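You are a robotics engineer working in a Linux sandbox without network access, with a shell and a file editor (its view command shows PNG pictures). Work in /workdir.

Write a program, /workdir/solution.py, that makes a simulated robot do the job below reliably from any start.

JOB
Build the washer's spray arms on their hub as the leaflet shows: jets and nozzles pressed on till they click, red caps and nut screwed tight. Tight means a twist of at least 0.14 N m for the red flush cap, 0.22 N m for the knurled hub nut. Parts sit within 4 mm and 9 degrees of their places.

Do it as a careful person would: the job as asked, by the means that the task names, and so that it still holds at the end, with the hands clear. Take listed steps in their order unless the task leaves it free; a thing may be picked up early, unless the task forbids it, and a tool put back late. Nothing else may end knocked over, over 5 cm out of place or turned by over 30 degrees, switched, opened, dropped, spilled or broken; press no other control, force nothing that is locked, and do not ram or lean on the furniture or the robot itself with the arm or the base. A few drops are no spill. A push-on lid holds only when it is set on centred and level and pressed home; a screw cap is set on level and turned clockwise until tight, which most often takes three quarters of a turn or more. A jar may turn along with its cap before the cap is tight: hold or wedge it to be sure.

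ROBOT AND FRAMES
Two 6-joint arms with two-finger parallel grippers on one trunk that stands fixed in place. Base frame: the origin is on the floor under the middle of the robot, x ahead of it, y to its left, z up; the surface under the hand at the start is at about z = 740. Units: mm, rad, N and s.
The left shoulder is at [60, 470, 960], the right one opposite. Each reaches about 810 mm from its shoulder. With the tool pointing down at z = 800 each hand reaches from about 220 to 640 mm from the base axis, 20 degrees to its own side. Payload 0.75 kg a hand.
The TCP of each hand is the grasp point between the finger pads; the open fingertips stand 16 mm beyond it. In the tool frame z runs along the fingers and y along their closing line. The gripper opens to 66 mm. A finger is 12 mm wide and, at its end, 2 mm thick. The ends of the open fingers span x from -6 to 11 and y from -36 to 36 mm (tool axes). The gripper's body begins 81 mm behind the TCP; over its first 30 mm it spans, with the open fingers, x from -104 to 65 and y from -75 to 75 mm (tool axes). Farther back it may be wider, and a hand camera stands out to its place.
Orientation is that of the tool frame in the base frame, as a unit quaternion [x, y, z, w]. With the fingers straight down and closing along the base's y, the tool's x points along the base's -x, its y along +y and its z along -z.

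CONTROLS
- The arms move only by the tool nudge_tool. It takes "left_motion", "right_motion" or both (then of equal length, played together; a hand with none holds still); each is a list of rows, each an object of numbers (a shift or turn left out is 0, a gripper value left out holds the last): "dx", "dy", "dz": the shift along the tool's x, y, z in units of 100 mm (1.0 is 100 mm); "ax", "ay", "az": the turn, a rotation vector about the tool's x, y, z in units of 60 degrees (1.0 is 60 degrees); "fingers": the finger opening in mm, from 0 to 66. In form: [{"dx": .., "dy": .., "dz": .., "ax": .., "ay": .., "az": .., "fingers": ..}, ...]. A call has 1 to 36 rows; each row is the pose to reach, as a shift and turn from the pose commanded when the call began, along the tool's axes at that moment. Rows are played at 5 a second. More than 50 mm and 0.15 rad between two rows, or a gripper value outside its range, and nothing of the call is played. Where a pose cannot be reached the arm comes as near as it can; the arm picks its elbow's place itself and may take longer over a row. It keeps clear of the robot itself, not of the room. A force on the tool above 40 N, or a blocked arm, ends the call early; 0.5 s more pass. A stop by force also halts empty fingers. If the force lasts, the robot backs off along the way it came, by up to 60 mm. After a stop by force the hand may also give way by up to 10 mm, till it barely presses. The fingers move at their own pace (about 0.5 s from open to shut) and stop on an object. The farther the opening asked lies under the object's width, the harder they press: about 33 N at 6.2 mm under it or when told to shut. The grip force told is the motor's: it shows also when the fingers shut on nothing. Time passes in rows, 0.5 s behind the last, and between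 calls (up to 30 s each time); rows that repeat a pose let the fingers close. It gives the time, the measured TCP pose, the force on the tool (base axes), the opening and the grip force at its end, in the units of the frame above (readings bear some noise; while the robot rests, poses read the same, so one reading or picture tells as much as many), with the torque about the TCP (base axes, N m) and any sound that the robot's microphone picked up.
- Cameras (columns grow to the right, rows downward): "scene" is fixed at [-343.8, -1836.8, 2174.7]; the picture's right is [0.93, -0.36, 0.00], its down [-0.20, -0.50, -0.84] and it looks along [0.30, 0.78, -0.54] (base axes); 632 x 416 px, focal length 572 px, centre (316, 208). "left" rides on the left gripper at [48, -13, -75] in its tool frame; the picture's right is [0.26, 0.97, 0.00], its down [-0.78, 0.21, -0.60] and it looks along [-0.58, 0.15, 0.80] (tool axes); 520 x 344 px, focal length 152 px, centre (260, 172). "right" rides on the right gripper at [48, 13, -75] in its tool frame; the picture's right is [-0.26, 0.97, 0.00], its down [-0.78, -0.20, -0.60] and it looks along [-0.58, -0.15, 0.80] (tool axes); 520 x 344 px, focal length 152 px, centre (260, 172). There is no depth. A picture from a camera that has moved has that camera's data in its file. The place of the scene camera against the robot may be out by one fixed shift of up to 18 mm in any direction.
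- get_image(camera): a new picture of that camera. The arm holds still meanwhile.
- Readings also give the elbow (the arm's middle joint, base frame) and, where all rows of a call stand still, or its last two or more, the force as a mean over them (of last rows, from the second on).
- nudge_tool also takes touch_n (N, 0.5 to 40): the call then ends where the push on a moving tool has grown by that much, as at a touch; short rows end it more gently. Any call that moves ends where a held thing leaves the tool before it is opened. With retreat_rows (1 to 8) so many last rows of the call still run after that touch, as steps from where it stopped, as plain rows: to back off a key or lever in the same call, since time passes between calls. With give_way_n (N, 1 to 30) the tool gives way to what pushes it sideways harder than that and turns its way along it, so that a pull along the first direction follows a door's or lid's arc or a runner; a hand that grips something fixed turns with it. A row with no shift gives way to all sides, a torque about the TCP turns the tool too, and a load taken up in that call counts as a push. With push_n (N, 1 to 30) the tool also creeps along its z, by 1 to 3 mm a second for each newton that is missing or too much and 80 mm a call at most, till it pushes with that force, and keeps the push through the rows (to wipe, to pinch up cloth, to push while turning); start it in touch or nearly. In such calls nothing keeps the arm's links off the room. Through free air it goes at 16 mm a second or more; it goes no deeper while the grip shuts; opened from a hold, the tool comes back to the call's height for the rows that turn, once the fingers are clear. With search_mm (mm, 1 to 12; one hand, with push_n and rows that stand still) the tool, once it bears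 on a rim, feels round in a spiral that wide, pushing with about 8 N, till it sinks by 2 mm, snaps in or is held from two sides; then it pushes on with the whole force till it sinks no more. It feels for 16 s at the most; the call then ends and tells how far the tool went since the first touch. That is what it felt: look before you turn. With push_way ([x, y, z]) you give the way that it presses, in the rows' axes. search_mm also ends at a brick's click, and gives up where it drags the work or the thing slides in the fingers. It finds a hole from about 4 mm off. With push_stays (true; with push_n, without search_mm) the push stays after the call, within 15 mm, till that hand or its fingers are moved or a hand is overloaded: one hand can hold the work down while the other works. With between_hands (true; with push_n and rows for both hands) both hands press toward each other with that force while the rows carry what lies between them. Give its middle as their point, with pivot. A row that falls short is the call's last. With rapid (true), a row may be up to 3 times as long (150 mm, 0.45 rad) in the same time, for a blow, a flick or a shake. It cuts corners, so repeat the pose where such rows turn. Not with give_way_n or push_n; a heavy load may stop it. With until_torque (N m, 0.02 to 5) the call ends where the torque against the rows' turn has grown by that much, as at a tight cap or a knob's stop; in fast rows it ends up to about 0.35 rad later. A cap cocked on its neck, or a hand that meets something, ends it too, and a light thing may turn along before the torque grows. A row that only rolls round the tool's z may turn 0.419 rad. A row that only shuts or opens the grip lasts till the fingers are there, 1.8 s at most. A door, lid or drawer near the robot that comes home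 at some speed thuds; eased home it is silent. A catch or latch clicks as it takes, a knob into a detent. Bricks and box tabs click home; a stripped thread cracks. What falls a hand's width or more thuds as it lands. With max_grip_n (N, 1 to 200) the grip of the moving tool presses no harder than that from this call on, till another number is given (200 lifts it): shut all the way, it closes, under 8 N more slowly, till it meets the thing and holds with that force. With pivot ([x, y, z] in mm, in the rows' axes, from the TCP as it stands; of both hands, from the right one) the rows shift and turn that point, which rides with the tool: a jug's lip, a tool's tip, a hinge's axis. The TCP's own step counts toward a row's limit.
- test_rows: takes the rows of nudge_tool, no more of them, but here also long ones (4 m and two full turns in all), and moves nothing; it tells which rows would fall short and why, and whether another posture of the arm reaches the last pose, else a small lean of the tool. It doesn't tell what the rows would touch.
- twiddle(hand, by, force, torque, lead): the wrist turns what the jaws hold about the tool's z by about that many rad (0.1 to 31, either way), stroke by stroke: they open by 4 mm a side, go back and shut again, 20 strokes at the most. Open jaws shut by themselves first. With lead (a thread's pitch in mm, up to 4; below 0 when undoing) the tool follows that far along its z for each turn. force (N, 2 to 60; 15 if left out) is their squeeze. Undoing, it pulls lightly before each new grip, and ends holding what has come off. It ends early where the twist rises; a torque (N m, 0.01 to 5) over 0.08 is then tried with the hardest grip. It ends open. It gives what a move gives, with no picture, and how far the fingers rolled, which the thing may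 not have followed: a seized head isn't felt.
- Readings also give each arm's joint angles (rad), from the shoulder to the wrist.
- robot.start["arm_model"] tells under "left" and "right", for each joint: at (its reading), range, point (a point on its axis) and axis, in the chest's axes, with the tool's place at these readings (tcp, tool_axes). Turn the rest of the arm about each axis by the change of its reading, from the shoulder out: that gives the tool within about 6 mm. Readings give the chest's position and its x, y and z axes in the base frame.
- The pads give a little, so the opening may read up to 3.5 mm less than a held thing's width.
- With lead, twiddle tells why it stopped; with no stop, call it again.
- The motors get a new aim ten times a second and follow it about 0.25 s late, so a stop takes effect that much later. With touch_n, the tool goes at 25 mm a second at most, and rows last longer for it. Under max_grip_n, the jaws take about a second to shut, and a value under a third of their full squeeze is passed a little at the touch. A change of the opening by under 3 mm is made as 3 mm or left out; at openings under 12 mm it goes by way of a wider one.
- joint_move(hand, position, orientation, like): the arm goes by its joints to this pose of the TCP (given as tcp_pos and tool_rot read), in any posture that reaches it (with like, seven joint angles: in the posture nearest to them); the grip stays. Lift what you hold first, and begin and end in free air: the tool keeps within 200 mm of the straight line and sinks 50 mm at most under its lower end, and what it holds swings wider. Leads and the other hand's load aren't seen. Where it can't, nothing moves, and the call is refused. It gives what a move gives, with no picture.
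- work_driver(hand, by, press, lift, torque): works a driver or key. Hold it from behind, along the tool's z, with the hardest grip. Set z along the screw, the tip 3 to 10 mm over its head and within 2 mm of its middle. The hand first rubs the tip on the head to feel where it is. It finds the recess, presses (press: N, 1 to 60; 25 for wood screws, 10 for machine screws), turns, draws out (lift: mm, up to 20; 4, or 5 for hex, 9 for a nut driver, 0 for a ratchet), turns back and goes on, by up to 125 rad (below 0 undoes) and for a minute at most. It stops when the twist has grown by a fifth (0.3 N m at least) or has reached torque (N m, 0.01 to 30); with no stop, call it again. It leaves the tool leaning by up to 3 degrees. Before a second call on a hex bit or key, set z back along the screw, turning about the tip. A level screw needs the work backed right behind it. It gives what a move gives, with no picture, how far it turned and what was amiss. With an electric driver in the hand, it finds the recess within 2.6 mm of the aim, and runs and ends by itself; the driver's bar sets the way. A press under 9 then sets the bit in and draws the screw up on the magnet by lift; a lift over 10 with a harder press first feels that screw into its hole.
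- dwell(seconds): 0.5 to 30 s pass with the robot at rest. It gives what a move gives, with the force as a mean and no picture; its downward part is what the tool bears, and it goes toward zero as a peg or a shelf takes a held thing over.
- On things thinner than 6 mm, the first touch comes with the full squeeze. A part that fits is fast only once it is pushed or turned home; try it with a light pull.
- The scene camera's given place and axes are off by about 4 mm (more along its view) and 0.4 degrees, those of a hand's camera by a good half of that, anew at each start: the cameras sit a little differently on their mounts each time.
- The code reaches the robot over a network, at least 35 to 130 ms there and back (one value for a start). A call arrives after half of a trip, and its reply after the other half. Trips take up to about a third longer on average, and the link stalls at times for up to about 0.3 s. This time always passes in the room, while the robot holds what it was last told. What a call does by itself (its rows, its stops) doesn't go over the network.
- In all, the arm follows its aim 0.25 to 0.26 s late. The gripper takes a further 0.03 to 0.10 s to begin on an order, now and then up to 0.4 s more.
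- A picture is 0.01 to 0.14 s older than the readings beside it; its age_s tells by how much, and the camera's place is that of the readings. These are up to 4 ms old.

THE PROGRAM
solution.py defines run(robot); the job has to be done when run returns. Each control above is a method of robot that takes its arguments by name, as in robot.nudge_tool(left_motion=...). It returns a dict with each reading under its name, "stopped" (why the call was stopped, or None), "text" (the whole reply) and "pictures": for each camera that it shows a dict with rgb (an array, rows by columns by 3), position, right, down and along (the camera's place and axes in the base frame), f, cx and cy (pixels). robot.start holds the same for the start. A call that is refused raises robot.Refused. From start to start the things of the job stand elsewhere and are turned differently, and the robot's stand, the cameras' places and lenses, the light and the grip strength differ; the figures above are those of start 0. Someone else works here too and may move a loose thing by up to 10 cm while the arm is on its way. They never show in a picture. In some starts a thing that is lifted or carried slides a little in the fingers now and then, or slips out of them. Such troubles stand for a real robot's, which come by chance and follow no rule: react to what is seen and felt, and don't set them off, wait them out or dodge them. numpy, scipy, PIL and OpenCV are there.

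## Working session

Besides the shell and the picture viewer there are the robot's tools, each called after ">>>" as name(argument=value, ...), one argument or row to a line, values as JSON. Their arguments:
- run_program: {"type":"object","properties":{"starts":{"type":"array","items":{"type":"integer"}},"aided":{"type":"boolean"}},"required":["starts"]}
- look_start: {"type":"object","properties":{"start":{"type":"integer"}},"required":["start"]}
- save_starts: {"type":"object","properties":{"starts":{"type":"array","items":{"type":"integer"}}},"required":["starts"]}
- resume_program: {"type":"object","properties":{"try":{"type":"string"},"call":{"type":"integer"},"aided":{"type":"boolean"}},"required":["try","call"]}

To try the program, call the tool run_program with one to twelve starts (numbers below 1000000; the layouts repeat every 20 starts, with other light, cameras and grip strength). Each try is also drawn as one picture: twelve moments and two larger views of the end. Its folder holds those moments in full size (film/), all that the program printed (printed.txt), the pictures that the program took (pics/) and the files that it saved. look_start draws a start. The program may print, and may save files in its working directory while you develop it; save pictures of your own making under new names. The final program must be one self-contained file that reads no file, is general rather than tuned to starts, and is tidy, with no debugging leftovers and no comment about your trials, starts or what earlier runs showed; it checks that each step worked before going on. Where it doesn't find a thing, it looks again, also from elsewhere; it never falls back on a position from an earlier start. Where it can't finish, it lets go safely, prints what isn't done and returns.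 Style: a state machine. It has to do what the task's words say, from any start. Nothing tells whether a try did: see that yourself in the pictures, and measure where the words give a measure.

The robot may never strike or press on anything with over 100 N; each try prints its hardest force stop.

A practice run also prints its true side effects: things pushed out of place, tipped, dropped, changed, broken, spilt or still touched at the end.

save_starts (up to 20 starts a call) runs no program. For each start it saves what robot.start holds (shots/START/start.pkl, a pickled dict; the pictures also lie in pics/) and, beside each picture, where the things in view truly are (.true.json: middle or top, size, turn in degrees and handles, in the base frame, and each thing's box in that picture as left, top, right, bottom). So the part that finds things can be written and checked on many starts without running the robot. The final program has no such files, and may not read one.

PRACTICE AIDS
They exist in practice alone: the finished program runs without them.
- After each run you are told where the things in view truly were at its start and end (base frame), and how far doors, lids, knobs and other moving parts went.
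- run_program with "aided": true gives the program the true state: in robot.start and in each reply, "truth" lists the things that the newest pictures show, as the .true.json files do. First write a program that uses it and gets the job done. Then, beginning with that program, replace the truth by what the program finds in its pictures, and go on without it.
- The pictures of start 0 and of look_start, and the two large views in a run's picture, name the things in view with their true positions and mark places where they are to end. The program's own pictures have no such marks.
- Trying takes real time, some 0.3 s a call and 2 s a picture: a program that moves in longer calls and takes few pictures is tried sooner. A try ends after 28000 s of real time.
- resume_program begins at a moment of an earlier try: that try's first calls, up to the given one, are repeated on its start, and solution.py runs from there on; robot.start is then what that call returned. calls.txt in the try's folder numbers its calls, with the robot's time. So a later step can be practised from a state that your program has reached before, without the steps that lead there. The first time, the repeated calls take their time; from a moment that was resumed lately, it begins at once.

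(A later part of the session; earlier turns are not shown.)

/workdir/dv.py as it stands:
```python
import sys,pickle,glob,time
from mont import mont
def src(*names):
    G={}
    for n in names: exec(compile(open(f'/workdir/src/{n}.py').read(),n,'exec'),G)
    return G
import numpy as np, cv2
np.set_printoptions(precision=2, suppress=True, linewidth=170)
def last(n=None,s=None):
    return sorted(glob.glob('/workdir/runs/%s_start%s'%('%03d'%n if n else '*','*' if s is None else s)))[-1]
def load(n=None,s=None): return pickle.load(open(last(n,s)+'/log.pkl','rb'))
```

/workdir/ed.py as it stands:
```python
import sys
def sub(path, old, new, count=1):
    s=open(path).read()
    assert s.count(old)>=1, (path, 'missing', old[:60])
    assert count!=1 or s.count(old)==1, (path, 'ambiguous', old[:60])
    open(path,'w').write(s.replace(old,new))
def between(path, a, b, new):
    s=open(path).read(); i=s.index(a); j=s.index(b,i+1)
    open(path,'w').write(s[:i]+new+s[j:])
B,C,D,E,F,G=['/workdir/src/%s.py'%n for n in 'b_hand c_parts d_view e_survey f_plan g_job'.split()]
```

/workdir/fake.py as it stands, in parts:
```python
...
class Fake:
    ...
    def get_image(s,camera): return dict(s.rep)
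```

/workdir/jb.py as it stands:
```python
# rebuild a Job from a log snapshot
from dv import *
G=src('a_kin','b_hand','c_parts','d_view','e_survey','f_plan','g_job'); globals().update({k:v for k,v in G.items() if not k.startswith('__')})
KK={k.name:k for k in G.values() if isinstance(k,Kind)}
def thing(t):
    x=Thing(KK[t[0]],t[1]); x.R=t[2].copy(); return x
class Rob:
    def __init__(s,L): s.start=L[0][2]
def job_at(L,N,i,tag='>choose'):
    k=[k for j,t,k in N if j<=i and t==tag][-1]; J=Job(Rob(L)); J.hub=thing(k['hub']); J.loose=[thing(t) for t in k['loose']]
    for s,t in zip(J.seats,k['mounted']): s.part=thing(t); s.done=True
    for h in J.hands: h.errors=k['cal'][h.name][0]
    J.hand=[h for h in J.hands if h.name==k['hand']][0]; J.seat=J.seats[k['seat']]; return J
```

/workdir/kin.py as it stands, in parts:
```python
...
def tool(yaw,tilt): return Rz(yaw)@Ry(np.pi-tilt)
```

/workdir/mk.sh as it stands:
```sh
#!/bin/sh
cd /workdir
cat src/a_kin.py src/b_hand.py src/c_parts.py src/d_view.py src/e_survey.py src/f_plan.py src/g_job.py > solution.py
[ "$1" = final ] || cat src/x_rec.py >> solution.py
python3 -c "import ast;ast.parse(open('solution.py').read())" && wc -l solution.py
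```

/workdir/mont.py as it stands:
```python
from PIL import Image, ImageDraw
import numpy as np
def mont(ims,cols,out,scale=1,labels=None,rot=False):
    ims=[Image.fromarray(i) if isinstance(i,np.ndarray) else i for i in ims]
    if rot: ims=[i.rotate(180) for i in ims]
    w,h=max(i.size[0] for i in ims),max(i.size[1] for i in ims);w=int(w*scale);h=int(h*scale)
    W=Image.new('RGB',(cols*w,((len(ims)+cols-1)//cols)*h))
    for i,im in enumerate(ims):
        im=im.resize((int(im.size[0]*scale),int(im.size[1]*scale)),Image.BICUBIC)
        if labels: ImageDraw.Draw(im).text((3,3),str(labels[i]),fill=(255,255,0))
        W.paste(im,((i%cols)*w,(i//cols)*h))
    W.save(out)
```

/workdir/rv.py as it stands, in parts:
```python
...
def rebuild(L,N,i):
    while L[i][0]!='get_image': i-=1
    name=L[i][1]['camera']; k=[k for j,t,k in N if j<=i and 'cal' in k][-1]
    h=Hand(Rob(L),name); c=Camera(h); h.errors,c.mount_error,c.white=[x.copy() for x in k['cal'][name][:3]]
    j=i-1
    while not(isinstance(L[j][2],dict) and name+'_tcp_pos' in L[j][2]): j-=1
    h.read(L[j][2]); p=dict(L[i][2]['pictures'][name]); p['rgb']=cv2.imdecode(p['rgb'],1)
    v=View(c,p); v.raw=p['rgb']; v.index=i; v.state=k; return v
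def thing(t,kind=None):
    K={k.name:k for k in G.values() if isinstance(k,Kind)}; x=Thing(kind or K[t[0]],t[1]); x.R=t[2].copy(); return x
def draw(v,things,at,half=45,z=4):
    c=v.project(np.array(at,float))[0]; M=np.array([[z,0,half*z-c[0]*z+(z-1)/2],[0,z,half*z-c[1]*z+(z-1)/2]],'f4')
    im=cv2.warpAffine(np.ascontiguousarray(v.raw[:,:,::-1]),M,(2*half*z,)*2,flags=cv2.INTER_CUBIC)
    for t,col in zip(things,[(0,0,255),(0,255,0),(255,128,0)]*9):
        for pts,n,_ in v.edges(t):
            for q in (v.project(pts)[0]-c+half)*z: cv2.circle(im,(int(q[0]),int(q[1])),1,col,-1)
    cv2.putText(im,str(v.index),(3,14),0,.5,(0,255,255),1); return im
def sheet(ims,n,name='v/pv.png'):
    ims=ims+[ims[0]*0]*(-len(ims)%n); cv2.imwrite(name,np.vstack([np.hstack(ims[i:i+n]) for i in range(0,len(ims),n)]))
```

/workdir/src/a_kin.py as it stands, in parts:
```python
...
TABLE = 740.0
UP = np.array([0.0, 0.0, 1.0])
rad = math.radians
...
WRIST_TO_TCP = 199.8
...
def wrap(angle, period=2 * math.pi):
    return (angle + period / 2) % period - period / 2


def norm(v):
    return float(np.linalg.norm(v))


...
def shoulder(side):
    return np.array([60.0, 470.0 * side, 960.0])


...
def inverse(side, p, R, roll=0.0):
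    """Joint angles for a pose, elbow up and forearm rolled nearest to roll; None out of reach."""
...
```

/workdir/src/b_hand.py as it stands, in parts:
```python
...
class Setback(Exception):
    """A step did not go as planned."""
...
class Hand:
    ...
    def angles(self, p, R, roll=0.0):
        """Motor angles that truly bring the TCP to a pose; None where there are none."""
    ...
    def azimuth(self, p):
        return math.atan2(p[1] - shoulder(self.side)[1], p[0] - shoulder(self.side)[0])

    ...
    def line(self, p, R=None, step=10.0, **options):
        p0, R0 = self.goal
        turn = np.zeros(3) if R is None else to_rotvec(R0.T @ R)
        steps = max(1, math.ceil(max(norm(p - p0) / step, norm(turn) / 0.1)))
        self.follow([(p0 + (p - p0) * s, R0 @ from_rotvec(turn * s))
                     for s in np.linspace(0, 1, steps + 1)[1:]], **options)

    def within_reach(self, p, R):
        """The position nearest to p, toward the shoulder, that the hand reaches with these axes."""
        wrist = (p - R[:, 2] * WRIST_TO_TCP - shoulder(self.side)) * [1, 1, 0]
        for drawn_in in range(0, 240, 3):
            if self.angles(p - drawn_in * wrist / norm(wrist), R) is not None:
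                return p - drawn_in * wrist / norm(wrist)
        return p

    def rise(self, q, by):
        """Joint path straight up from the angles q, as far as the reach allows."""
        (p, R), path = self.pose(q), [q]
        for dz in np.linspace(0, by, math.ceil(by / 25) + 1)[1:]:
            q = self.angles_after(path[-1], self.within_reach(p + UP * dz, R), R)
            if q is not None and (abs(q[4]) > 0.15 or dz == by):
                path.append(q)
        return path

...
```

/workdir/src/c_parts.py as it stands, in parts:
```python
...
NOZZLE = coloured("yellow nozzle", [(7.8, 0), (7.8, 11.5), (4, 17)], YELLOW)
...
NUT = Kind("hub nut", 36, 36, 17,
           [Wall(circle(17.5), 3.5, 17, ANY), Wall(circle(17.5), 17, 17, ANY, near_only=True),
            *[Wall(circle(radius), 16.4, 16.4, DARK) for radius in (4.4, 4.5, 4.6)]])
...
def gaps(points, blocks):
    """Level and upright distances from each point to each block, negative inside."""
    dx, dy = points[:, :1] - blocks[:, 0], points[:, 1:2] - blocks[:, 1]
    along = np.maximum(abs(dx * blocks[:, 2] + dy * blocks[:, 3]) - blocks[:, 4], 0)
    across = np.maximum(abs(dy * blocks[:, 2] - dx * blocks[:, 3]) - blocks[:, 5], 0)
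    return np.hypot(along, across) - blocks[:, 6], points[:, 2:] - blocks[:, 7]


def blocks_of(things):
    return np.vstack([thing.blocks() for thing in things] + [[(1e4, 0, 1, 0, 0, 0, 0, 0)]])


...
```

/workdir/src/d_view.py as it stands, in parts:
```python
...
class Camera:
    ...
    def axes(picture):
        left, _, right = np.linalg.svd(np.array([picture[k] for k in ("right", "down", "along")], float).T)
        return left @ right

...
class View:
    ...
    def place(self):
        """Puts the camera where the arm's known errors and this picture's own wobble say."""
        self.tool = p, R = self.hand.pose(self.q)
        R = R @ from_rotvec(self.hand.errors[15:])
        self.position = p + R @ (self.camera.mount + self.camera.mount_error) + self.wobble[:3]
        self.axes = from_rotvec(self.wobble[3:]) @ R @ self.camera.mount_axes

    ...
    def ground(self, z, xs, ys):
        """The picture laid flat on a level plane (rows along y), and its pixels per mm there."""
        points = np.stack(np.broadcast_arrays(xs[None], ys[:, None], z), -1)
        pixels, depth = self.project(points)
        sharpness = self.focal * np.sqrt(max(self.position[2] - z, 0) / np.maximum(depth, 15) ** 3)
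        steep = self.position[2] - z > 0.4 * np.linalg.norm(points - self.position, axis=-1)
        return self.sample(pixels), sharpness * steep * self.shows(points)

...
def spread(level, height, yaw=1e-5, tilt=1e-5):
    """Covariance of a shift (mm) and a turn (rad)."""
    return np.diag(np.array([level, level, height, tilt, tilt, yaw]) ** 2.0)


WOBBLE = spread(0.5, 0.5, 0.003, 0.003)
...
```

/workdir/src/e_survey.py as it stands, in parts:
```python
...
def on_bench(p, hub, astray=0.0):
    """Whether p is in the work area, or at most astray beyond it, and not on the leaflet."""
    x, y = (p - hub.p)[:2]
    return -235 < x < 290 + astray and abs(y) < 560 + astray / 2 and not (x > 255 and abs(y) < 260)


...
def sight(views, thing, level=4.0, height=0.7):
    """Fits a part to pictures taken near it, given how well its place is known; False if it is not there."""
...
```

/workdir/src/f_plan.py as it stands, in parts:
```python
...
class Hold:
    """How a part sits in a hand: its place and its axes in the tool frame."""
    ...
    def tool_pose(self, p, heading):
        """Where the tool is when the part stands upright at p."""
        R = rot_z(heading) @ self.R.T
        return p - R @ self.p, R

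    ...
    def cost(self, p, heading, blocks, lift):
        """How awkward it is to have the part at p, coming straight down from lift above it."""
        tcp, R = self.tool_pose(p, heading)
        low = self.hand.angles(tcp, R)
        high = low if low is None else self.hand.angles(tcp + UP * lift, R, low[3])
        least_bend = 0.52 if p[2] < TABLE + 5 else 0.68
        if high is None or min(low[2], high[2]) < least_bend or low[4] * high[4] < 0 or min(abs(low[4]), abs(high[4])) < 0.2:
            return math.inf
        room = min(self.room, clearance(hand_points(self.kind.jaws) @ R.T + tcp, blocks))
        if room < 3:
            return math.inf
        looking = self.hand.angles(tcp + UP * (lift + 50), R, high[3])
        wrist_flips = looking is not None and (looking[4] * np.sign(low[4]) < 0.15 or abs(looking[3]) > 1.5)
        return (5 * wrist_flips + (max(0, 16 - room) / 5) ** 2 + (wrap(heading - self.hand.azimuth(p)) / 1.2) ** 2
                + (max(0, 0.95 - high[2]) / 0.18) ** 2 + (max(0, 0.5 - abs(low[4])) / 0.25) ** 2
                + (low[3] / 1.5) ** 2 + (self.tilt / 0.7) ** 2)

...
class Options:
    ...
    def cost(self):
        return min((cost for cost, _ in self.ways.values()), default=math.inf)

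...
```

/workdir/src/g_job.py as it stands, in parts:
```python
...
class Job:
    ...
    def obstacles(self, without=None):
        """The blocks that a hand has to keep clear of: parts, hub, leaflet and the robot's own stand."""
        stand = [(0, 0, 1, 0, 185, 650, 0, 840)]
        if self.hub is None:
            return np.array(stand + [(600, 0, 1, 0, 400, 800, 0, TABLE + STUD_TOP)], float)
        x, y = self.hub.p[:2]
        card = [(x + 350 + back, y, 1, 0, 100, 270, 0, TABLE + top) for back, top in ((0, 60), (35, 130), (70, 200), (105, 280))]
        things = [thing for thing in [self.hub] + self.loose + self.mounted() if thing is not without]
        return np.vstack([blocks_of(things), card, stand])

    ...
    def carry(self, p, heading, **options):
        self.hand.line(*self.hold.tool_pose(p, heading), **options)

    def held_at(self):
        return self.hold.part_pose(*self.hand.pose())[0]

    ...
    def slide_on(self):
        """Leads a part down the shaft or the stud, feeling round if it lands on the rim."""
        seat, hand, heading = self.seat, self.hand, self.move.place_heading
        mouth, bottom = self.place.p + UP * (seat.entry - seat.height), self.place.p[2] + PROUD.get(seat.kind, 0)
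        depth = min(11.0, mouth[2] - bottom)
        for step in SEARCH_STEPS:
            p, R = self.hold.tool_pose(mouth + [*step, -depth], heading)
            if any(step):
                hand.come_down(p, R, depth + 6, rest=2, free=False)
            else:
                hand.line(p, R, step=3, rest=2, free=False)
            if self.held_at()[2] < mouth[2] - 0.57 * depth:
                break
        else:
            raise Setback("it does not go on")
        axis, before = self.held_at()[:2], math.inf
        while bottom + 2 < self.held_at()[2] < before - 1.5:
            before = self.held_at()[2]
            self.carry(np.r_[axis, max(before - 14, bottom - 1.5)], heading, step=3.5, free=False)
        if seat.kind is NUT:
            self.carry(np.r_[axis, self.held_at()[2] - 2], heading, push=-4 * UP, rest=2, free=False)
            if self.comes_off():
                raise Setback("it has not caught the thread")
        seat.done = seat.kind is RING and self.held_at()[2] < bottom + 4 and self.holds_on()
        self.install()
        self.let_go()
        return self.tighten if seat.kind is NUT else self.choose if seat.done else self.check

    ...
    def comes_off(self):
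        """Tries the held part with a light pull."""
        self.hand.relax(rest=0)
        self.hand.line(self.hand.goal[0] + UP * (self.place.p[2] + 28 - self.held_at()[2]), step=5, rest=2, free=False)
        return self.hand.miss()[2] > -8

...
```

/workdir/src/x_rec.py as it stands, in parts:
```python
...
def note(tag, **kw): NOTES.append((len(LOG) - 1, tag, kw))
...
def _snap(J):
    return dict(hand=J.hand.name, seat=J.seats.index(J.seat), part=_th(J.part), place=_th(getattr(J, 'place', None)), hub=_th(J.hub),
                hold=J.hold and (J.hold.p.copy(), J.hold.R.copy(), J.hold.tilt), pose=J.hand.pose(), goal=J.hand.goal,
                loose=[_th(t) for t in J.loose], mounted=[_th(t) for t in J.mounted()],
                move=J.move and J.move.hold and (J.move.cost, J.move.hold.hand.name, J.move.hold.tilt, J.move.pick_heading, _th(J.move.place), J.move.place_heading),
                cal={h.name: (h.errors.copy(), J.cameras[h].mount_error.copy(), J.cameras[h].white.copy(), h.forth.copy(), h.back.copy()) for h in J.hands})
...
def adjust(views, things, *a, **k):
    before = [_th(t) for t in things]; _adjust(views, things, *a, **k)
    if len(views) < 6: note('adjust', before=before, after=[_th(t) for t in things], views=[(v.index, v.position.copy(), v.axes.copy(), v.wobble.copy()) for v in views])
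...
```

```bash
cd /workdir && cat > tilts.py <<'E'
# tilt of each nozzle at its check picture, with press details
from dv import *
from scipy.spatial.transform import Rotation as Rot
for s in sys.argv[2:]:
    L,N=load(int(sys.argv[1]),int(s))
    for n,(i,tag,k) in enumerate(N):
        if tag=='<check' and 'nozzle' in k['part'][0]:
            t=[t for t in L[i][2].get('truth',[]) if 'nozzle' in t['name'] and np.linalg.norm((np.array(t['centre'])-k['part'][1])[:2])<14]
            if not t: continue
            n0=max(m for m in range(n) if N[m][1]=='>set_on'); k0=N[n0][2]; hold=k0['hold']; place=k0['place'][1]; hub=k0['hub'][1]
            u=(place-hub)*[1,1,0]; r=np.linalg.norm(u); u/=r; v=np.cross([0,0,1],u); out=[]
            dr=[x[2] for x in N[n0:n] if x[1]=='drive']; last=max(j for j,d in enumerate(dr) if d['push'] is not None)
            for d in dr[last:last+3]:
                p,R=d['pose']; e=p+R@hold[0]-place; z=(R@hold[1])[:,2]
                out.append('(%4.1f,%4.1f,%5.1f|%4.1f,%4.1f)'%(e@u,e@v,e[2],np.degrees(z@u),np.degrees(z@v)))
            print('%2s %4d r%4.0f t%2.0f %2.0fN TILT %2d'%(s,i,r*np.sign(u[0]),np.degrees(hold[2]),np.linalg.norm(dr[last]['push']),t[0]['tilt']),*out)
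E
(python3 tilts.py 33 3 4 7 8 11 12 13 14 16 17 18 19;  python3 tilts.py 31 1 2 5 6 10 15) > /tmp/tilts.txt; awk '{for(i=1;i<=NF;i++) if($i=="TILT") print $(i+1), $0}' /tmp/tilts.txt | sort -n -r | awk 'NR<=26 || NR%5==0' | cut -d' ' -f2-
```

```text
17  884 r -90 t24 19N TILT 11 ( 1.7, 5.9,-12.9| 6.5,-0.7) ( 2.0, 2.5, -0.6| 0.1,-0.4) ( 2.0, 2.6, -0.5| 0.1,-0.5)
10  921 r-130 t24  4N TILT  9 ( 1.6,-0.8,-10.2| 6.8, 0.1) ( 1.9, 0.1, -1.1|-0.3,-0.2) ( 1.9,-0.0, -1.3|-0.4,-0.1)
14  829 r -91 t24 16N TILT  8 (-0.2, 2.3,-14.1| 6.6,-0.5) (-0.1, 2.9, -2.3|-0.1,-0.4) (-0.1, 2.9, -2.3|-0.1,-0.4)
13  793 r 129 t24 12N TILT  7 ( 0.1, 0.3,-14.1| 7.1, 0.6) (-0.2, 2.8, -2.3| 0.3, 0.1) (-0.3, 2.7, -2.7| 0.2, 0.1)
15  764 r  88 t44 12N TILT  5 ( 0.7, 0.5, -7.1| 7.0,-0.3) ( 0.7,-0.3,  1.0|-0.1, 0.2) ( 0.7,-0.4,  0.9|-0.1, 0.2)
14  855 r-130 t44 12N TILT  5 (-0.0, 1.0,-12.7| 6.7,-0.3) (-0.1, 2.9, -0.9|-0.1,-0.1) (-0.1, 2.9, -0.7|-0.2, 0.0)
13  818 r  89 t24 12N TILT  5 ( 0.4,-2.4, -9.4| 7.1, 0.0) ( 0.5,-1.3, -0.6| 0.3, 0.2) ( 0.1,-1.1, -0.7| 0.4, 0.2)
 8  906 r-131 t12 12N TILT  5 (-0.3, 0.9,-14.2| 6.3,-0.3) (-0.1,-1.0, -0.2| 0.1,-0.2) (-0.2,-0.9, -0.2| 0.0,-0.2)
19  789 r -91 t12 12N TILT  4 ( 0.3, 0.4, -7.4| 6.7,-0.4) (-0.6,-0.2,  0.8| 0.3,-0.2) (-0.2, 0.4,  0.7| 0.1,-0.3)
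17  911 r-130 t24 12N TILT  4 ( 1.0, 3.5,-14.8| 6.7, 0.2) ( 0.6, 0.8,  1.1| 0.1, 0.3) ( 0.6, 0.5,  1.3| 0.0, 0.4)
12  891 r  49 t24 16N TILT  4 ( 1.4, 1.0, -4.0| 6.9, 0.3) ( 1.0, 1.2, -0.1|-0.2,-0.2) ( 1.5, 1.8, -0.1|-0.4,-0.3)
10  897 r -91 t12 16N TILT  4 ( 0.7,-1.3, -8.0| 7.1,-0.3) (-0.6,-2.1,  0.6| 0.4, 0.1) (-0.4,-2.1,  0.6| 0.3, 0.1)
 8  881 r -91 t12 16N TILT  4 (-0.8,-0.8,-11.9| 6.7,-0.2) (-0.8,-0.5, -0.3|-0.1, 0.0) (-0.8,-0.5, -0.3|-0.2, 0.0)
 7  773 r -51 t 0 16N TILT  4 (-0.5,-0.2, -4.6| 6.9, 0.1) (-1.0, 0.6,  0.3| 0.3,-0.3) (-0.9, 0.6,  0.4| 0.3,-0.3)
17  778 r  49 t24 16N TILT  3 ( 0.6,-0.2, -3.7| 6.7,-0.5) (-0.1,-0.9,  0.4|-0.1,-0.1) ( 0.4,-1.6, -0.1|-0.3, 0.1)
16  849 r -51 t12 16N TILT  3 (-1.6,-2.8, -4.6| 7.1,-0.4) (-1.4,-3.1,  0.2| 0.4, 0.0) (-1.8,-2.5,  0.5| 0.5,-0.1)
16  821 r  49 t35 16N TILT  3 ( 1.2,-0.2, -3.8| 6.7, 0.3) ( 0.8, 2.6, -0.5|-0.0, 0.0) ( 0.6, 3.4, -0.4|-0.0,-0.1)
14  751 r  89 t35 12N TILT  3 ( 1.1,-0.1, -9.3| 7.1, 0.2) ( 1.1,-0.6, -1.1| 0.1,-0.0) ( 1.1,-0.9, -1.9| 0.3,-0.3)
 5  824 r  49 t24 12N TILT  3 (-0.2,-0.1, -0.6| 7.1, 0.4) ( 0.0, 0.1,  0.4|-0.1, 0.2) ( 0.0, 0.2,  0.1|-0.2, 0.0)
 5  770 r 129 t35 12N TILT  3 (-0.8, 1.2,-12.3| 7.3, 0.1) (-0.4,-0.7, -4.1| 0.5, 0.2) (-0.4,-1.2, -4.6| 0.4, 0.2)
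 4  852 r-131 t44 12N TILT  3 ( 0.2, 1.9,-13.5| 6.8,-0.6) ( 0.8, 1.7, -0.8|-0.1, 0.2) (-0.0, 1.5, -0.0| 0.1, 0.4)
19  710 r  88 t44 12N TILT  2 ( 0.2,-1.3, -8.0| 7.2, 0.8) (-0.4, 2.3, -1.3|-0.1, 0.1) (-0.2, 3.4, -0.7|-0.1,-0.3)
19  683 r 129 t24 12N TILT  2 ( 0.6, 0.9,-15.7| 6.9,-0.1) ( 0.2, 0.7, -0.5| 0.1, 0.0) ( 0.3, 0.6, -1.1| 0.0, 0.1)
17  856 r -50 t35 16N TILT  2 ( 1.0, 0.1, -2.8| 6.8,-0.2) ( 0.7,-1.0,  1.0| 0.1, 0.0) ( 0.7,-1.5,  1.5| 0.1, 0.1)
17  751 r  89 t50 12N TILT  2 (-0.4, 0.4, -7.5| 7.0, 0.0) (-0.5, 1.8, -0.0| 0.3,-0.0) (-0.5, 1.6, -0.3| 0.2, 0.0)
16  903 r-130 t 0 12N TILT  2 ( 0.0,-1.6,-13.0| 7.0,-0.2) (-0.2,-1.3, -0.0|-0.1, 0.1) (-0.4,-2.6,  2.3|-0.2, 0.2)
13  842 r  50 t12 12N TILT  2 ( 0.6,-1.1, -2.8| 7.3,-0.1) ( 0.6,-0.7, -1.3| 0.3, 0.2) ( 0.7,-0.6, -1.4| 0.3, 0.1)
 8  777 r 128 t35 12N TILT  2 (-0.2,-0.0,-16.1| 7.0, 0.7) ( 0.3, 0.5, -6.4| 0.3, 0.3) (-0.0,-0.1, -7.0| 0.3, 0.5)
 3 1001 r  48 t55 16N TILT  2 ( 2.3,-2.8, -4.1| 7.3, 0.0) ( 1.3,-3.3, -1.0| 0.0,-0.2) ( 1.5,-3.5, -1.1| 0.0,-0.2)
 1  734 r  50 t44 19N TILT  2 (-1.8, 0.4, -3.2| 7.5, 0.7) (-2.1, 2.1, -0.4| 0.1, 0.2) (-2.1, 2.1, -0.5| 0.0, 0.2)
18  936 r-130 t44 12N TILT  1 (-0.3, 1.3,-15.6| 6.7,-0.3) ( 0.4,-2.3, -0.2| 0.1, 0.1) ( 0.5,-2.6,  0.5|-0.0, 0.2)
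15  868 r-130 t24 12N TILT  1 (-1.1, 4.0,-15.3| 6.7,-0.3) (-1.1, 2.9, -0.8|-0.0, 0.2) (-1.2, 2.4, -0.6|-0.1, 0.3)
14  725 r 130 t44 12N TILT  1 ( 0.2,-0.6,-16.7| 7.3, 0.1) ( 0.3,-0.6, -3.7| 0.4,-0.2) ( 0.2,-0.6, -3.6| 0.4,-0.2)
12  915 r -50 t 0 12N TILT  1 ( 0.7,-0.8, -4.3| 6.5,-0.5) ( 0.3,-2.8,  1.1|-0.2, 0.0) ( 0.1,-2.9,  1.3|-0.2, 0.0)
10  822 r  89 t12 12N TILT  1 (-0.2, 0.9, -9.0| 7.4, 0.4) (-0.4, 1.5, -0.1| 0.0, 0.1) ( 0.1, 1.5, -0.5|-0.1, 0.0)
 7  748 r  49 t12 16N TILT  1 ( 0.7, 0.2, -3.5| 7.1,-0.3) ( 0.5,-0.4, -0.0|-0.0, 0.1) ( 0.3,-0.4, -0.1|-0.1,-0.0)
 5  969 r-130 t12 12N TILT  1 ( 1.2, 0.5,-14.3| 6.6,-0.0) ( 1.8, 1.5, -2.2|-0.1,-0.2) ( 1.8, 1.6, -2.1|-0.1,-0.2)
 1  664 r 129 t35  8N TILT  1 (-0.3,-0.8,-11.6| 7.2,-0.2) (-0.0,-1.8, -0.4| 0.5,-0.1) (-0.5,-2.2, -0.1| 0.6,-0.1)
14  801 r -51 t12 16N TILT  0 (-0.8, 0.2, -4.5| 6.4,-0.0) (-0.6,-0.4, -1.3|-0.1,-0.2) (-0.6, 0.0, -1.0|-0.2,-0.2)
 6  782 r 129 t50 12N TILT  0 ( 1.5,-1.2,-16.2| 6.9, 0.2) ( 0.8,-1.1, -1.4| 0.1, 0.2) ( 1.1,-2.7, -1.6| 0.2, 0.4)
```

```bash
cd /workdir && python3 - <<'E'
from rv import *
ims=[]
for run,s,i in ((33,17,884),(31,10,921),(33,14,829),(33,13,793),(31,15,764),(33,14,855),(33,13,818),(33,8,906),(33,14,801),(31,6,782)):
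    L,N=load(run,s); v=rebuild(L,N,i); k=[k for j,t,k in N if j==i and t=='<check'][0]
    n0=max(m for m,x in enumerate(N) if x[1]=='>set_on' and x[0]<i); k0=N[n0][2]
    t=thing(k['part']); u=(t.p-k['hub'][1])*[1,1,0]; u/=np.linalg.norm(u); w=np.cross([0,0,1],u)
    sight([v],t,3,1)
    adjust([v],[t],(3,2,1.5,1.5),[spread(1.5,0.5,1e-5,0.1)],[WOBBLE*0.01])
    z=t.R[:,2]; Rt=v.tool[1]; y=Rt[:,1]; x=np.cross(y,[0,0,1])
    print(s,i,'tilt along arm %.1f across %.1f | along heading %.1f closing %.1f'%tuple(np.degrees([z@u,z@w,z@x,z@y])),'match %.2f'%t.match)
    ims.append(draw(v,[t],t.p+[0,0,8],half=25,z=5))
sheet(ims,5)
E
```

```text
17 884 tilt along arm 4.5 across 4.6 | along heading -6.3 closing 0.9 match 1.00
10 921 tilt along arm -5.3 across -2.7 | along heading 5.1 closing -3.0 match 1.00
14 829 tilt along arm 4.2 across 1.0 | along heading -3.3 closing 2.7 match 1.00
13 793 tilt along arm -4.9 across -3.5 | along heading -6.0 closing -0.2 match 1.00
15 764 tilt along arm -1.3 across 1.1 | along heading -1.7 closing 0.0 match 1.00
14 855 tilt along arm -1.2 across -1.7 | along heading 1.8 closing 0.6 match 1.00
13 818 tilt along arm -1.6 across 1.6 | along heading -0.3 closing 2.1 match 1.00
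8 906 tilt along arm 3.4 across 2.0 | along heading -3.5 closing 1.3 match 1.00
14 801 tilt along arm -2.0 across -1.6 | along heading 2.5 closing -0.5 match 0.97
6 782 tilt along arm -1.2 across -1.0 | along heading -1.6 closing -0.5 match 1.00
```

View /workdir/v/pv.png

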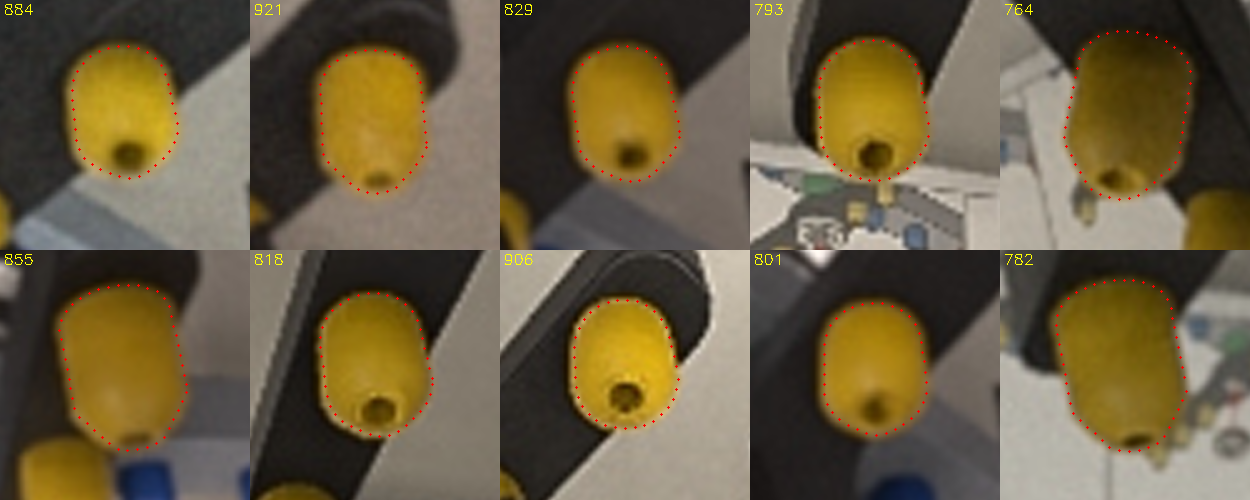

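```bash
cd /workdir && cat > /tmp/x2.py <<'E'

def hook(J):
    def peek(tag):
        r=J.robot.get_image(camera=J.hand.name); note('peek',what=tag,**_snap(J))
        T=r['truth']; n=[t for t in T if 'nozzle' in t['name'] and np.linalg.norm((np.array(t['centre'])-J.place.p)[:2])<18]; a=[t for t in T if 'rinse' in t['name']]
        print(J.seats.index(J.seat),tag,n and (n[0]['centre'],n[0]['tilt']),'arm',a and (a[0]['tilt'],a[0]['centre']),J.hold and (J.held_at()-J.place.p).round(1),J.hand.force.round(0))
    def before(name):
        f=getattr(J,name)
        @functools.wraps(f)
        def g(*a,**k):
            if J.seat.kind is NOZZLE and J.move.place.p[2]>800: peek('before '+name)
            return f(*a,**k)
        setattr(J,name,g)
    for n in ('set_on','press','level_arm','let_go','check'): before(n)
    for s in J.seats[-2:]: s.done=True
E
python3 mkres.py 33 14 10 /tmp/x2.py
```

```text
1769 solution.py
resume try=033_start14 call=698
```

>>> resume_program(
  try="033_start14",
  call=698,
  aided=true,
)

```text
start 14: the program ran to its end; ended at 1392 s after 183 calls; force stops 0; side effects: none; picture: runs/035_start14/film.png
truly, at the start (base frame, mm): grey wash arm middle [485.0, 249.0, 756.0], turned -1.0 degrees; black rinse arm middle [487.0, -233.0, 752.0], turned 10.0 degrees; green spacer middle [575.0, -1.0, 753.0], turned 55.0 degrees; white thrust ring middle [418.0, 177.0, 744.0], turned 90.0 degrees; white thrust ring middle [601.0, -137.0, 744.0], turned 93.0 degrees; blue jet middle [381.0, 350.0, 749.0], turned -33.0 degrees; blue jet middle [537.0, 134.0, 749.0], turned -2.0 degrees; blue jet middle [570.0, 320.0, 749.0], turned -11.0 degrees; red flush cap middle [335.0, 47.0, 748.0], turned 176.0 degrees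; red flush cap middle [621.0, 337.0, 748.0], turned 153.0 degrees; yellow nozzle middle [298.0, -323.0, 748.0], turned 66.0 degrees; yellow nozzle middle [489.0, -363.0, 748.0], turned -18.0 degrees; yellow nozzle middle [531.0, -87.0, 748.0], turned 123.0 degrees; knurled hub nut middle [371.0, -89.0, 748.0], turned 44.0 degrees
truly, at the end (base frame, mm): grey wash arm middle [470.0, 0.0, 795.0], turned -91.0 degrees; black rinse arm middle [470.0, 1.0, 841.0], turned -1.0 degrees; green spacer middle [470.0, 0.0, 816.0], turned 118.0 degrees; white thrust ring middle [418.0, 177.0, 744.0], turned 90.0 degrees; blue jet middle [471.0, 95.0, 812.0], turned -58.0 degrees; blue jet middle [469.0, -95.0, 812.0], turned 56.0 degrees; blue jet middle [471.0, 50.0, 812.0], turned -39.0 degrees; red flush cap middle [472.0, 153.0, 811.0], turned -168.0 degrees; red flush cap middle [469.0, -153.0, 811.0], turned 83.0 degrees; yellow nozzle middle [420.0, 1.0, 854.0], turned 30.0 degrees; yellow nozzle middle [600.0, -2.0, 854.0], turned 17.0 degrees; knurled hub nut middle [371.0, -89.0, 748.0], turned 44.0 degrees; red clip middle [400.0, -615.0, 752.0], turned -90.0 degrees; blue stacking post middle [470.0, -620.0, 775.0], turned -90.0 degrees; green divider middle [465.0, -686.0, 776.0], turned 0.0 degrees; blue stacking post middle [540.0, -620.0, 775.0], turned -90.0 degrees
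t_on ([560.0, 0.0, 866.0], 0) arm (0, [470.0, 0.0, 841.0]) [ 0.9 -0.9 11.7] [-0. -1.  3.]
11 before press ([562.0, 0.0, 854.0], 5) arm (5, [470.0, 0.0, 842.0]) [ 1.8 -0.8 -0.1] [-7. -8.  6.]
11 before level_arm ([561.0, 0.0, 845.0], 6) arm (6, [470.0, 0.0, 842.0]) [ 1.  -0.9 -9.2] [ 7.  5. 10.]
11 before let_go ([560.0, 0.0, 854.0], 1) arm (1, [470.0, 0.0, 841.0]) [ 1.1 -0.8 -0.1] [10. 10. -2.]
11 before check ([560.0, 1.0, 853.0], 1) arm (0, [470.0, 1.0, 841.0]) None [ 1.  1. -3.]
12 before set_on ([520.0, 1.0, 865.0], 1) arm (0, [470.0, 1.0, 841.0]) [ 0.6 -0.9 12. ] [2. 1. 2.]
12 before press ([522.0, 1.0, 857.0], 9) arm (4, [470.0, 1.0, 842.0]) [ 1.5 -0.4  4.2] [-5. -7.  5.]
12 before level_arm ([521.0, 1.0, 850.0], 5) arm (5, [470.0, 1.0, 842.0]) [ 0.5 -0.7 -3.7] [ 5.  2. 15.]
12 before let_go ([520.0, 1.0, 853.0], 2) arm (0, [470.0, 1.0, 841.0]) [ 0.5 -0.3 -0.3] [ 7.  8. -2.]
12 before check ([520.0, 1.0, 853.0], 1) arm (0, [470.0, 1.0, 841.0]) None [-0.  0. -4.]
13 before set_on ([420.0, 0.0, 866.0], 2) arm (0, [470.0, 1.0, 841.0]) [ 0.2 -0.6 12.2] [-0. -1.  3.]
13 before press ([418.0, 1.0, 857.0], 7) arm (4, [470.0, 1.0, 842.0]) [-0.5  0.3  3.2] [-2. -2.  6.]
13 before level_arm ([419.0, 0.0, 851.0], 9) arm (5, [470.0, 1.0, 842.0]) [-0.5 -0.4 -3.3] [-2. -1. 11.]
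13 before let_go ([420.0, 1.0, 854.0], 4) arm (0, [470.0, 1.0, 841.0]) [0.4 0.8 0.1] [-6. -7. -0.]
13 before check ([420.0, 1.0, 854.0], 4) arm (0, [470.0, 1.0, 841.0]) None [ 1.  1. -4.]
14 before set_on ([379.0, 2.0, 864.0], 1) arm (0, [470.0, 1.0, 841.0]) [-0.   0.1  9.9] [1. 0. 2.]
14 before press ([378.0, 0.0, 853.0], 6) arm (5, [470.0, 0.0, 842.0]) [ 0.7 -1.6 -0.9] [-2. -4.  6.]
14 before level_arm ([378.0, -1.0, 846.0], 15) arm (6, [470.0, 0.0, 842.0]) [-0.2 -3.6 -8.5] [-1.  1.  9.]
14 before let_go ([379.0, 1.0, 854.0], 10) arm (1, [470.0, 0.0, 841.0]) [ 0.3 -1.6 -0.5] [-4. -6.  0.]
14 before check ([380.0, 1.0, 854.0], 9) arm (0, [470.0, 0.0, 841.0]) None [ 0.  1. -3.]
15 before set_on ([341.0, 2.0, 866.0], 1) arm (0, [470.0, 0.0, 841.0]) [ 0.8 -0.5 12.8] [0. 1. 3.]
15 before press ([338.0, 0.0, 848.0], 7) arm (6, [470.0, 0.0, 842.0]) [-0.5 -2.3 -6. ] [-2. -3.  6.]
15 before level_arm ([339.0, 0.0, 839.0], 7) arm (7, [470.0, 0.0, 843.0]) [ -0.1  -2.8 -14.5] [-1.  2.  9.]
15 before let_go ([340.0, 3.0, 857.0], 0) arm (1, [470.0, 1.0, 841.0]) [0.2 0.  3.4] [ 1.  1. -4.]
15 before check ([340.0, 3.0, 854.0], 2) arm (0, [470.0, 1.0, 841.0]) None [ 0.  0. -4.]
The spray arms are built.
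```

```bash
cd /workdir && python3 tr.py 33 11 | awk '/seat 15/{p=1} p' | head -8 | cut -c1-170; python3 - <<'E'
from rv import *
L,N=load(33,11)
k=[k for j,t,k in N if t=='!choose'][0]; print(k['hub'][1],[(t[0],t[1]) for t in k['loose']])
ims=[]
for i in range(len(L)):
    if L[i][0]=='get_image':
        t=[t for t in L[i][2]['truth'] if 'nozzle' in t['name'] and t['centre'][0]>690]
        if t and (len(ims)<2 or i>len(L)-8):
            print(i,t[0]['centre'],t[0]['tilt']); v=rebuild(L,N,i) if i>80 else None
            im=cv2.imdecode(L[i][2]['pictures'][L[i][1]['camera']]['rgb'],1)[:,:,::-1]; ims.append(im)
sheet(ims[-4:],2)
import json
print([t for t in json.load(open(glob.glob('shots/11/pics/*scene*.true.json')[0])) if 'leaf' in str(t) or 'card' in str(t)] if glob.glob('shots/11/pics/*scene*.true.json') else None)
E
```

```text
834 1341s >recover  r seat 15
837 1345s >search  r seat 15
843 1357s !choose Setback('no hand can bring it to its place')
843 1357s >recover  r seat 15
846 1361s >search  r seat 15
852 1372s !choose Setback('no hand can bring it to its place')
852 1372s >recover  r seat 15
855 1376s >search  r seat 15
[468.07  -4.45 740.  ] [('yellow nozzle', array([ 721.57, -238.91,  740.  ])), ('white ring', array([349.94, 315.31, 740.  ])), ('hub nut', array([ 377.71, -107.34,  740.  ]))]
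6 [726.0, -232.0, 748.0] 0
8 [726.0, -232.0, 748.0] 0
958 [726.0, -232.0, 748.0] 0
960 [726.0, -232.0, 748.0] 0
[]
```

View /workdir/v/pv.png

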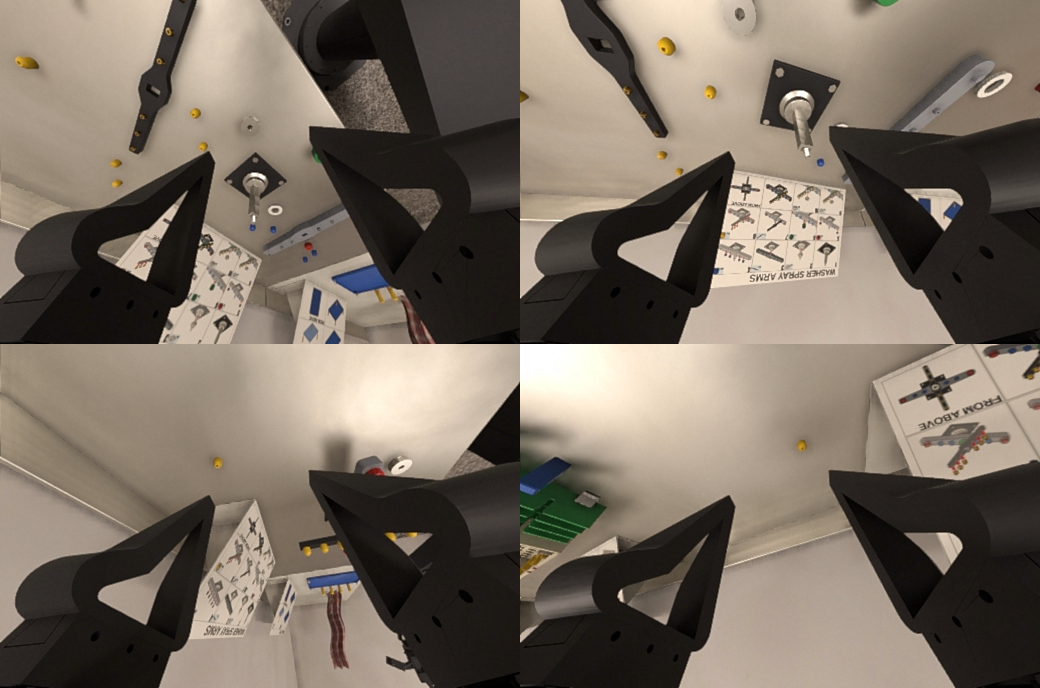

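```bash
cd /workdir && cat > /tmp/o.py <<'E'
import sys; sys.path.insert(0,'/workdir')
from rv import *
ims=[]
for run,s in ((33,11),(33,3),(33,7),(33,12),(31,10),(31,6),(31,1),(33,19)):
    L,N=load(run,s); i1,_,k=[x for x in N if x[1]=='<survey'][0]; hub=k['hub'][1]
    xs,ys=np.arange(150,400,1.0)+hub[0],np.arange(-350,350,1.0)+hub[1]
    best=np.zeros((len(ys),len(xs))); out=np.zeros(best.shape+(3,))
    N2=[(0,'x',k)]
    for i in range(i1):
        if L[i][0]=='get_image':
            v=rebuild(L,N2,i); im,sh=v.ground(TABLE,xs,ys); m=sh>best; out[m]=im[m]; best[m]=sh[m]
    im=np.ascontiguousarray((out*150).clip(0,255).astype('u1')[:,:,::-1].transpose(1,0,2)[::-1,::-1])
    for y in range(-300,301,50): cv2.line(im,(349-y,0),(349-y,249),(0,0,255) if y else (0,255,0),1) if y%100==0 else 0
    for x in (200,250,300,350): cv2.line(im,(0,399-x),(699,399-x),(255,0,0),1)
    cv2.putText(im,'%d %s'%(s,hub[:2].round()),(3,240),0,.5,(0,255,255),1); ims.append(im)
sheet(ims,2)
E
python3 /tmp/o.py
```

```text
(no output)
```

View /workdir/v/pv.png

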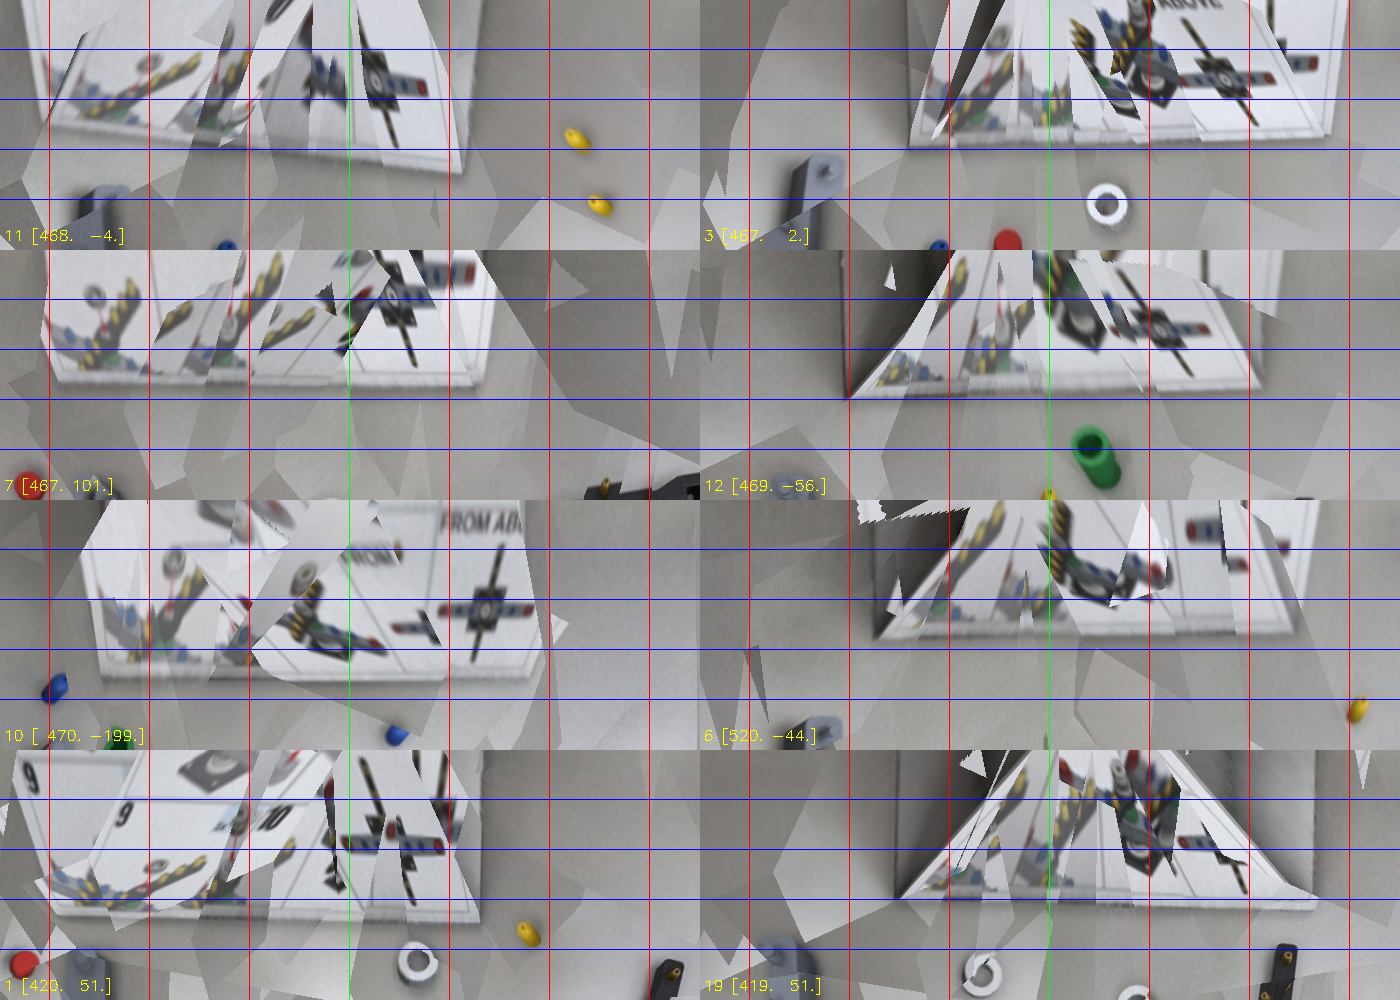

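```bash
cd /workdir && cp -r src old/src_033 && python3 - <<'E'
from ed import *
# nut: no pull test
sub(G,'''        if seat.kind is NUT:
            self.carry(np.r_[axis, self.held_at()[2] - 2], heading, push=-4 * UP, rest=2, free=False)
            if self.comes_off():
                raise Setback("it has not caught the thread")
''','')
# leaflet
sub(G,'''        card = [(x + 350 + back, y, 1, 0, 100, 270, 0, TABLE + top) for back, top in ((0, 60), (35, 130), (70, 200), (105, 280))]
''','''        card = np.array([(x + 335 + 35 * step, y, 1, 0, 100, 300, 0, TABLE + 60 + 72 * step) for step in range(4)])
        if without:
            card = card[gaps(without.p[None], card)[0][0] > 45]
''')
sub(G,'''        """The blocks that a hand has to keep clear of: parts, hub, leaflet and the robot's own stand."""''',
'''        """The blocks that a hand has to keep clear of, to take the part without: other parts, the hub,
        the robot's own stand, and wherever the leaflet may be."""''')
sub(E,"not (x > 255 and abs(y) < 260)","not (x > 265 + astray / 2 and abs(y) < 240 - astray)")
# reach
between(B,'    def within_reach','    def rise','''    def within_reach(self, p, R):
        """The position nearest to p, toward the shoulder or away from it, that the hand reaches with these axes."""
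        wrist = (p - R[:, 2] * WRIST_TO_TCP - shoulder(self.side)) * [1, 1, 0]
        way = wrist / norm(wrist) * (-1 if norm(wrist) > 260 else 1)
        return next((p + by * way for by in range(0, 240, 3) if self.angles(p + by * way, R) is not None), p)

''')
sub(F,'''        return (5 * wrist_flips + (max(0, 16 - room) / 5) ** 2 + (wrap(heading - self.hand.azimuth(p)) / 1.2) ** 2
                + (max(0, 0.95 - high[2]) / 0.18) ** 2 + (max(0, 0.5 - abs(low[4])) / 0.25) ** 2
''','''        return (5 * wrist_flips + (max(0, 16 - room) / 5) ** 2 + (wrap(heading - self.hand.azimuth(p)) / 1.2) ** 2
                + (max(0, 0.95 - high[2], high[2] - 2.45) / 0.18) ** 2 + (max(0, 0.5 - abs(low[4])) / 0.25) ** 2
''')
E
python3 - <<'E'
import sys; sys.path.insert(0,'/workdir')
from jb import *
L,N=load(33,3); J=job_at(L,N,1145); h=J.hands[1]
for t in (12,24,35,44,50):
  for xy in ((320,-398),(354,-398),(400,-398)):
    hold=Hold(h,NOZZLE,rad(t)); out=[]
    for z in (0,30,72):
        p,R=hold.tool_pose(np.array([*xy,740.+z]),rad(15)); out.append(inverse(-1,p,R)[[1,2,4]])
    print(t,xy,*out, '%.1f'%hold.cost(np.array([*xy,740.]),rad(15),blocks_of([]),30))
E
```

```text
12 (320, -398) [0.23 2.56 0.15] [0.1  2.56 0.28] [-0.06  2.52  0.47] inf
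12 (354, -398) [0.28 2.44 0.21] [0.17 2.44 0.33] [0.03 2.41 0.5 ] 1.3
12 (400, -398) [0.36 2.27 0.3 ] [0.26 2.27 0.4 ] [0.14 2.24 0.55] 0.6
24 (320, -398) [ 0.23  2.71 -0.21] [ 0.07  2.71 -0.05] [-0.14  2.68  0.18] inf
24 (354, -398) [ 0.27  2.59 -0.14] [0.13 2.59 0.01] [-0.04  2.57  0.2 ] inf
24 (400, -398) [ 0.33  2.43 -0.05] [0.22 2.43 0.08] [0.07 2.41 0.24] inf
35 (320, -398) [ 0.32  2.82 -0.6 ] [ 0.12  2.83 -0.42] [-0.15  2.81 -0.14] 10.0
35 (354, -398) [ 0.33  2.71 -0.5 ] [ 0.16  2.72 -0.35] [-0.06  2.7  -0.12] 7.8
35 (400, -398) [ 0.36  2.55 -0.39] [ 0.23  2.56 -0.26] [ 0.05  2.55 -0.08] 6.4
44 (320, -398) [ 0.48  2.88 -0.99] [ 0.25  2.91 -0.79] [-0.08  2.91 -0.46] inf
44 (354, -398) [ 0.44  2.78 -0.85] [ 0.26  2.8  -0.68] [-0.01  2.8  -0.42] 4.8
44 (400, -398) [ 0.44  2.63 -0.7 ] [ 0.29  2.65 -0.57] [ 0.09  2.65 -0.36] 2.3
50 (320, -398) [ 0.63  2.9  -1.26] [ 0.39  2.95 -1.07] [ 0.02  2.97 -0.72] inf
50 (354, -398) [ 0.56  2.8  -1.09] [ 0.36  2.84 -0.93] [ 0.07  2.86 -0.66] 6.0
50 (400, -398) [ 0.52  2.66 -0.92] [ 0.36  2.69 -0.79] [ 0.14  2.7  -0.58] 3.2
```

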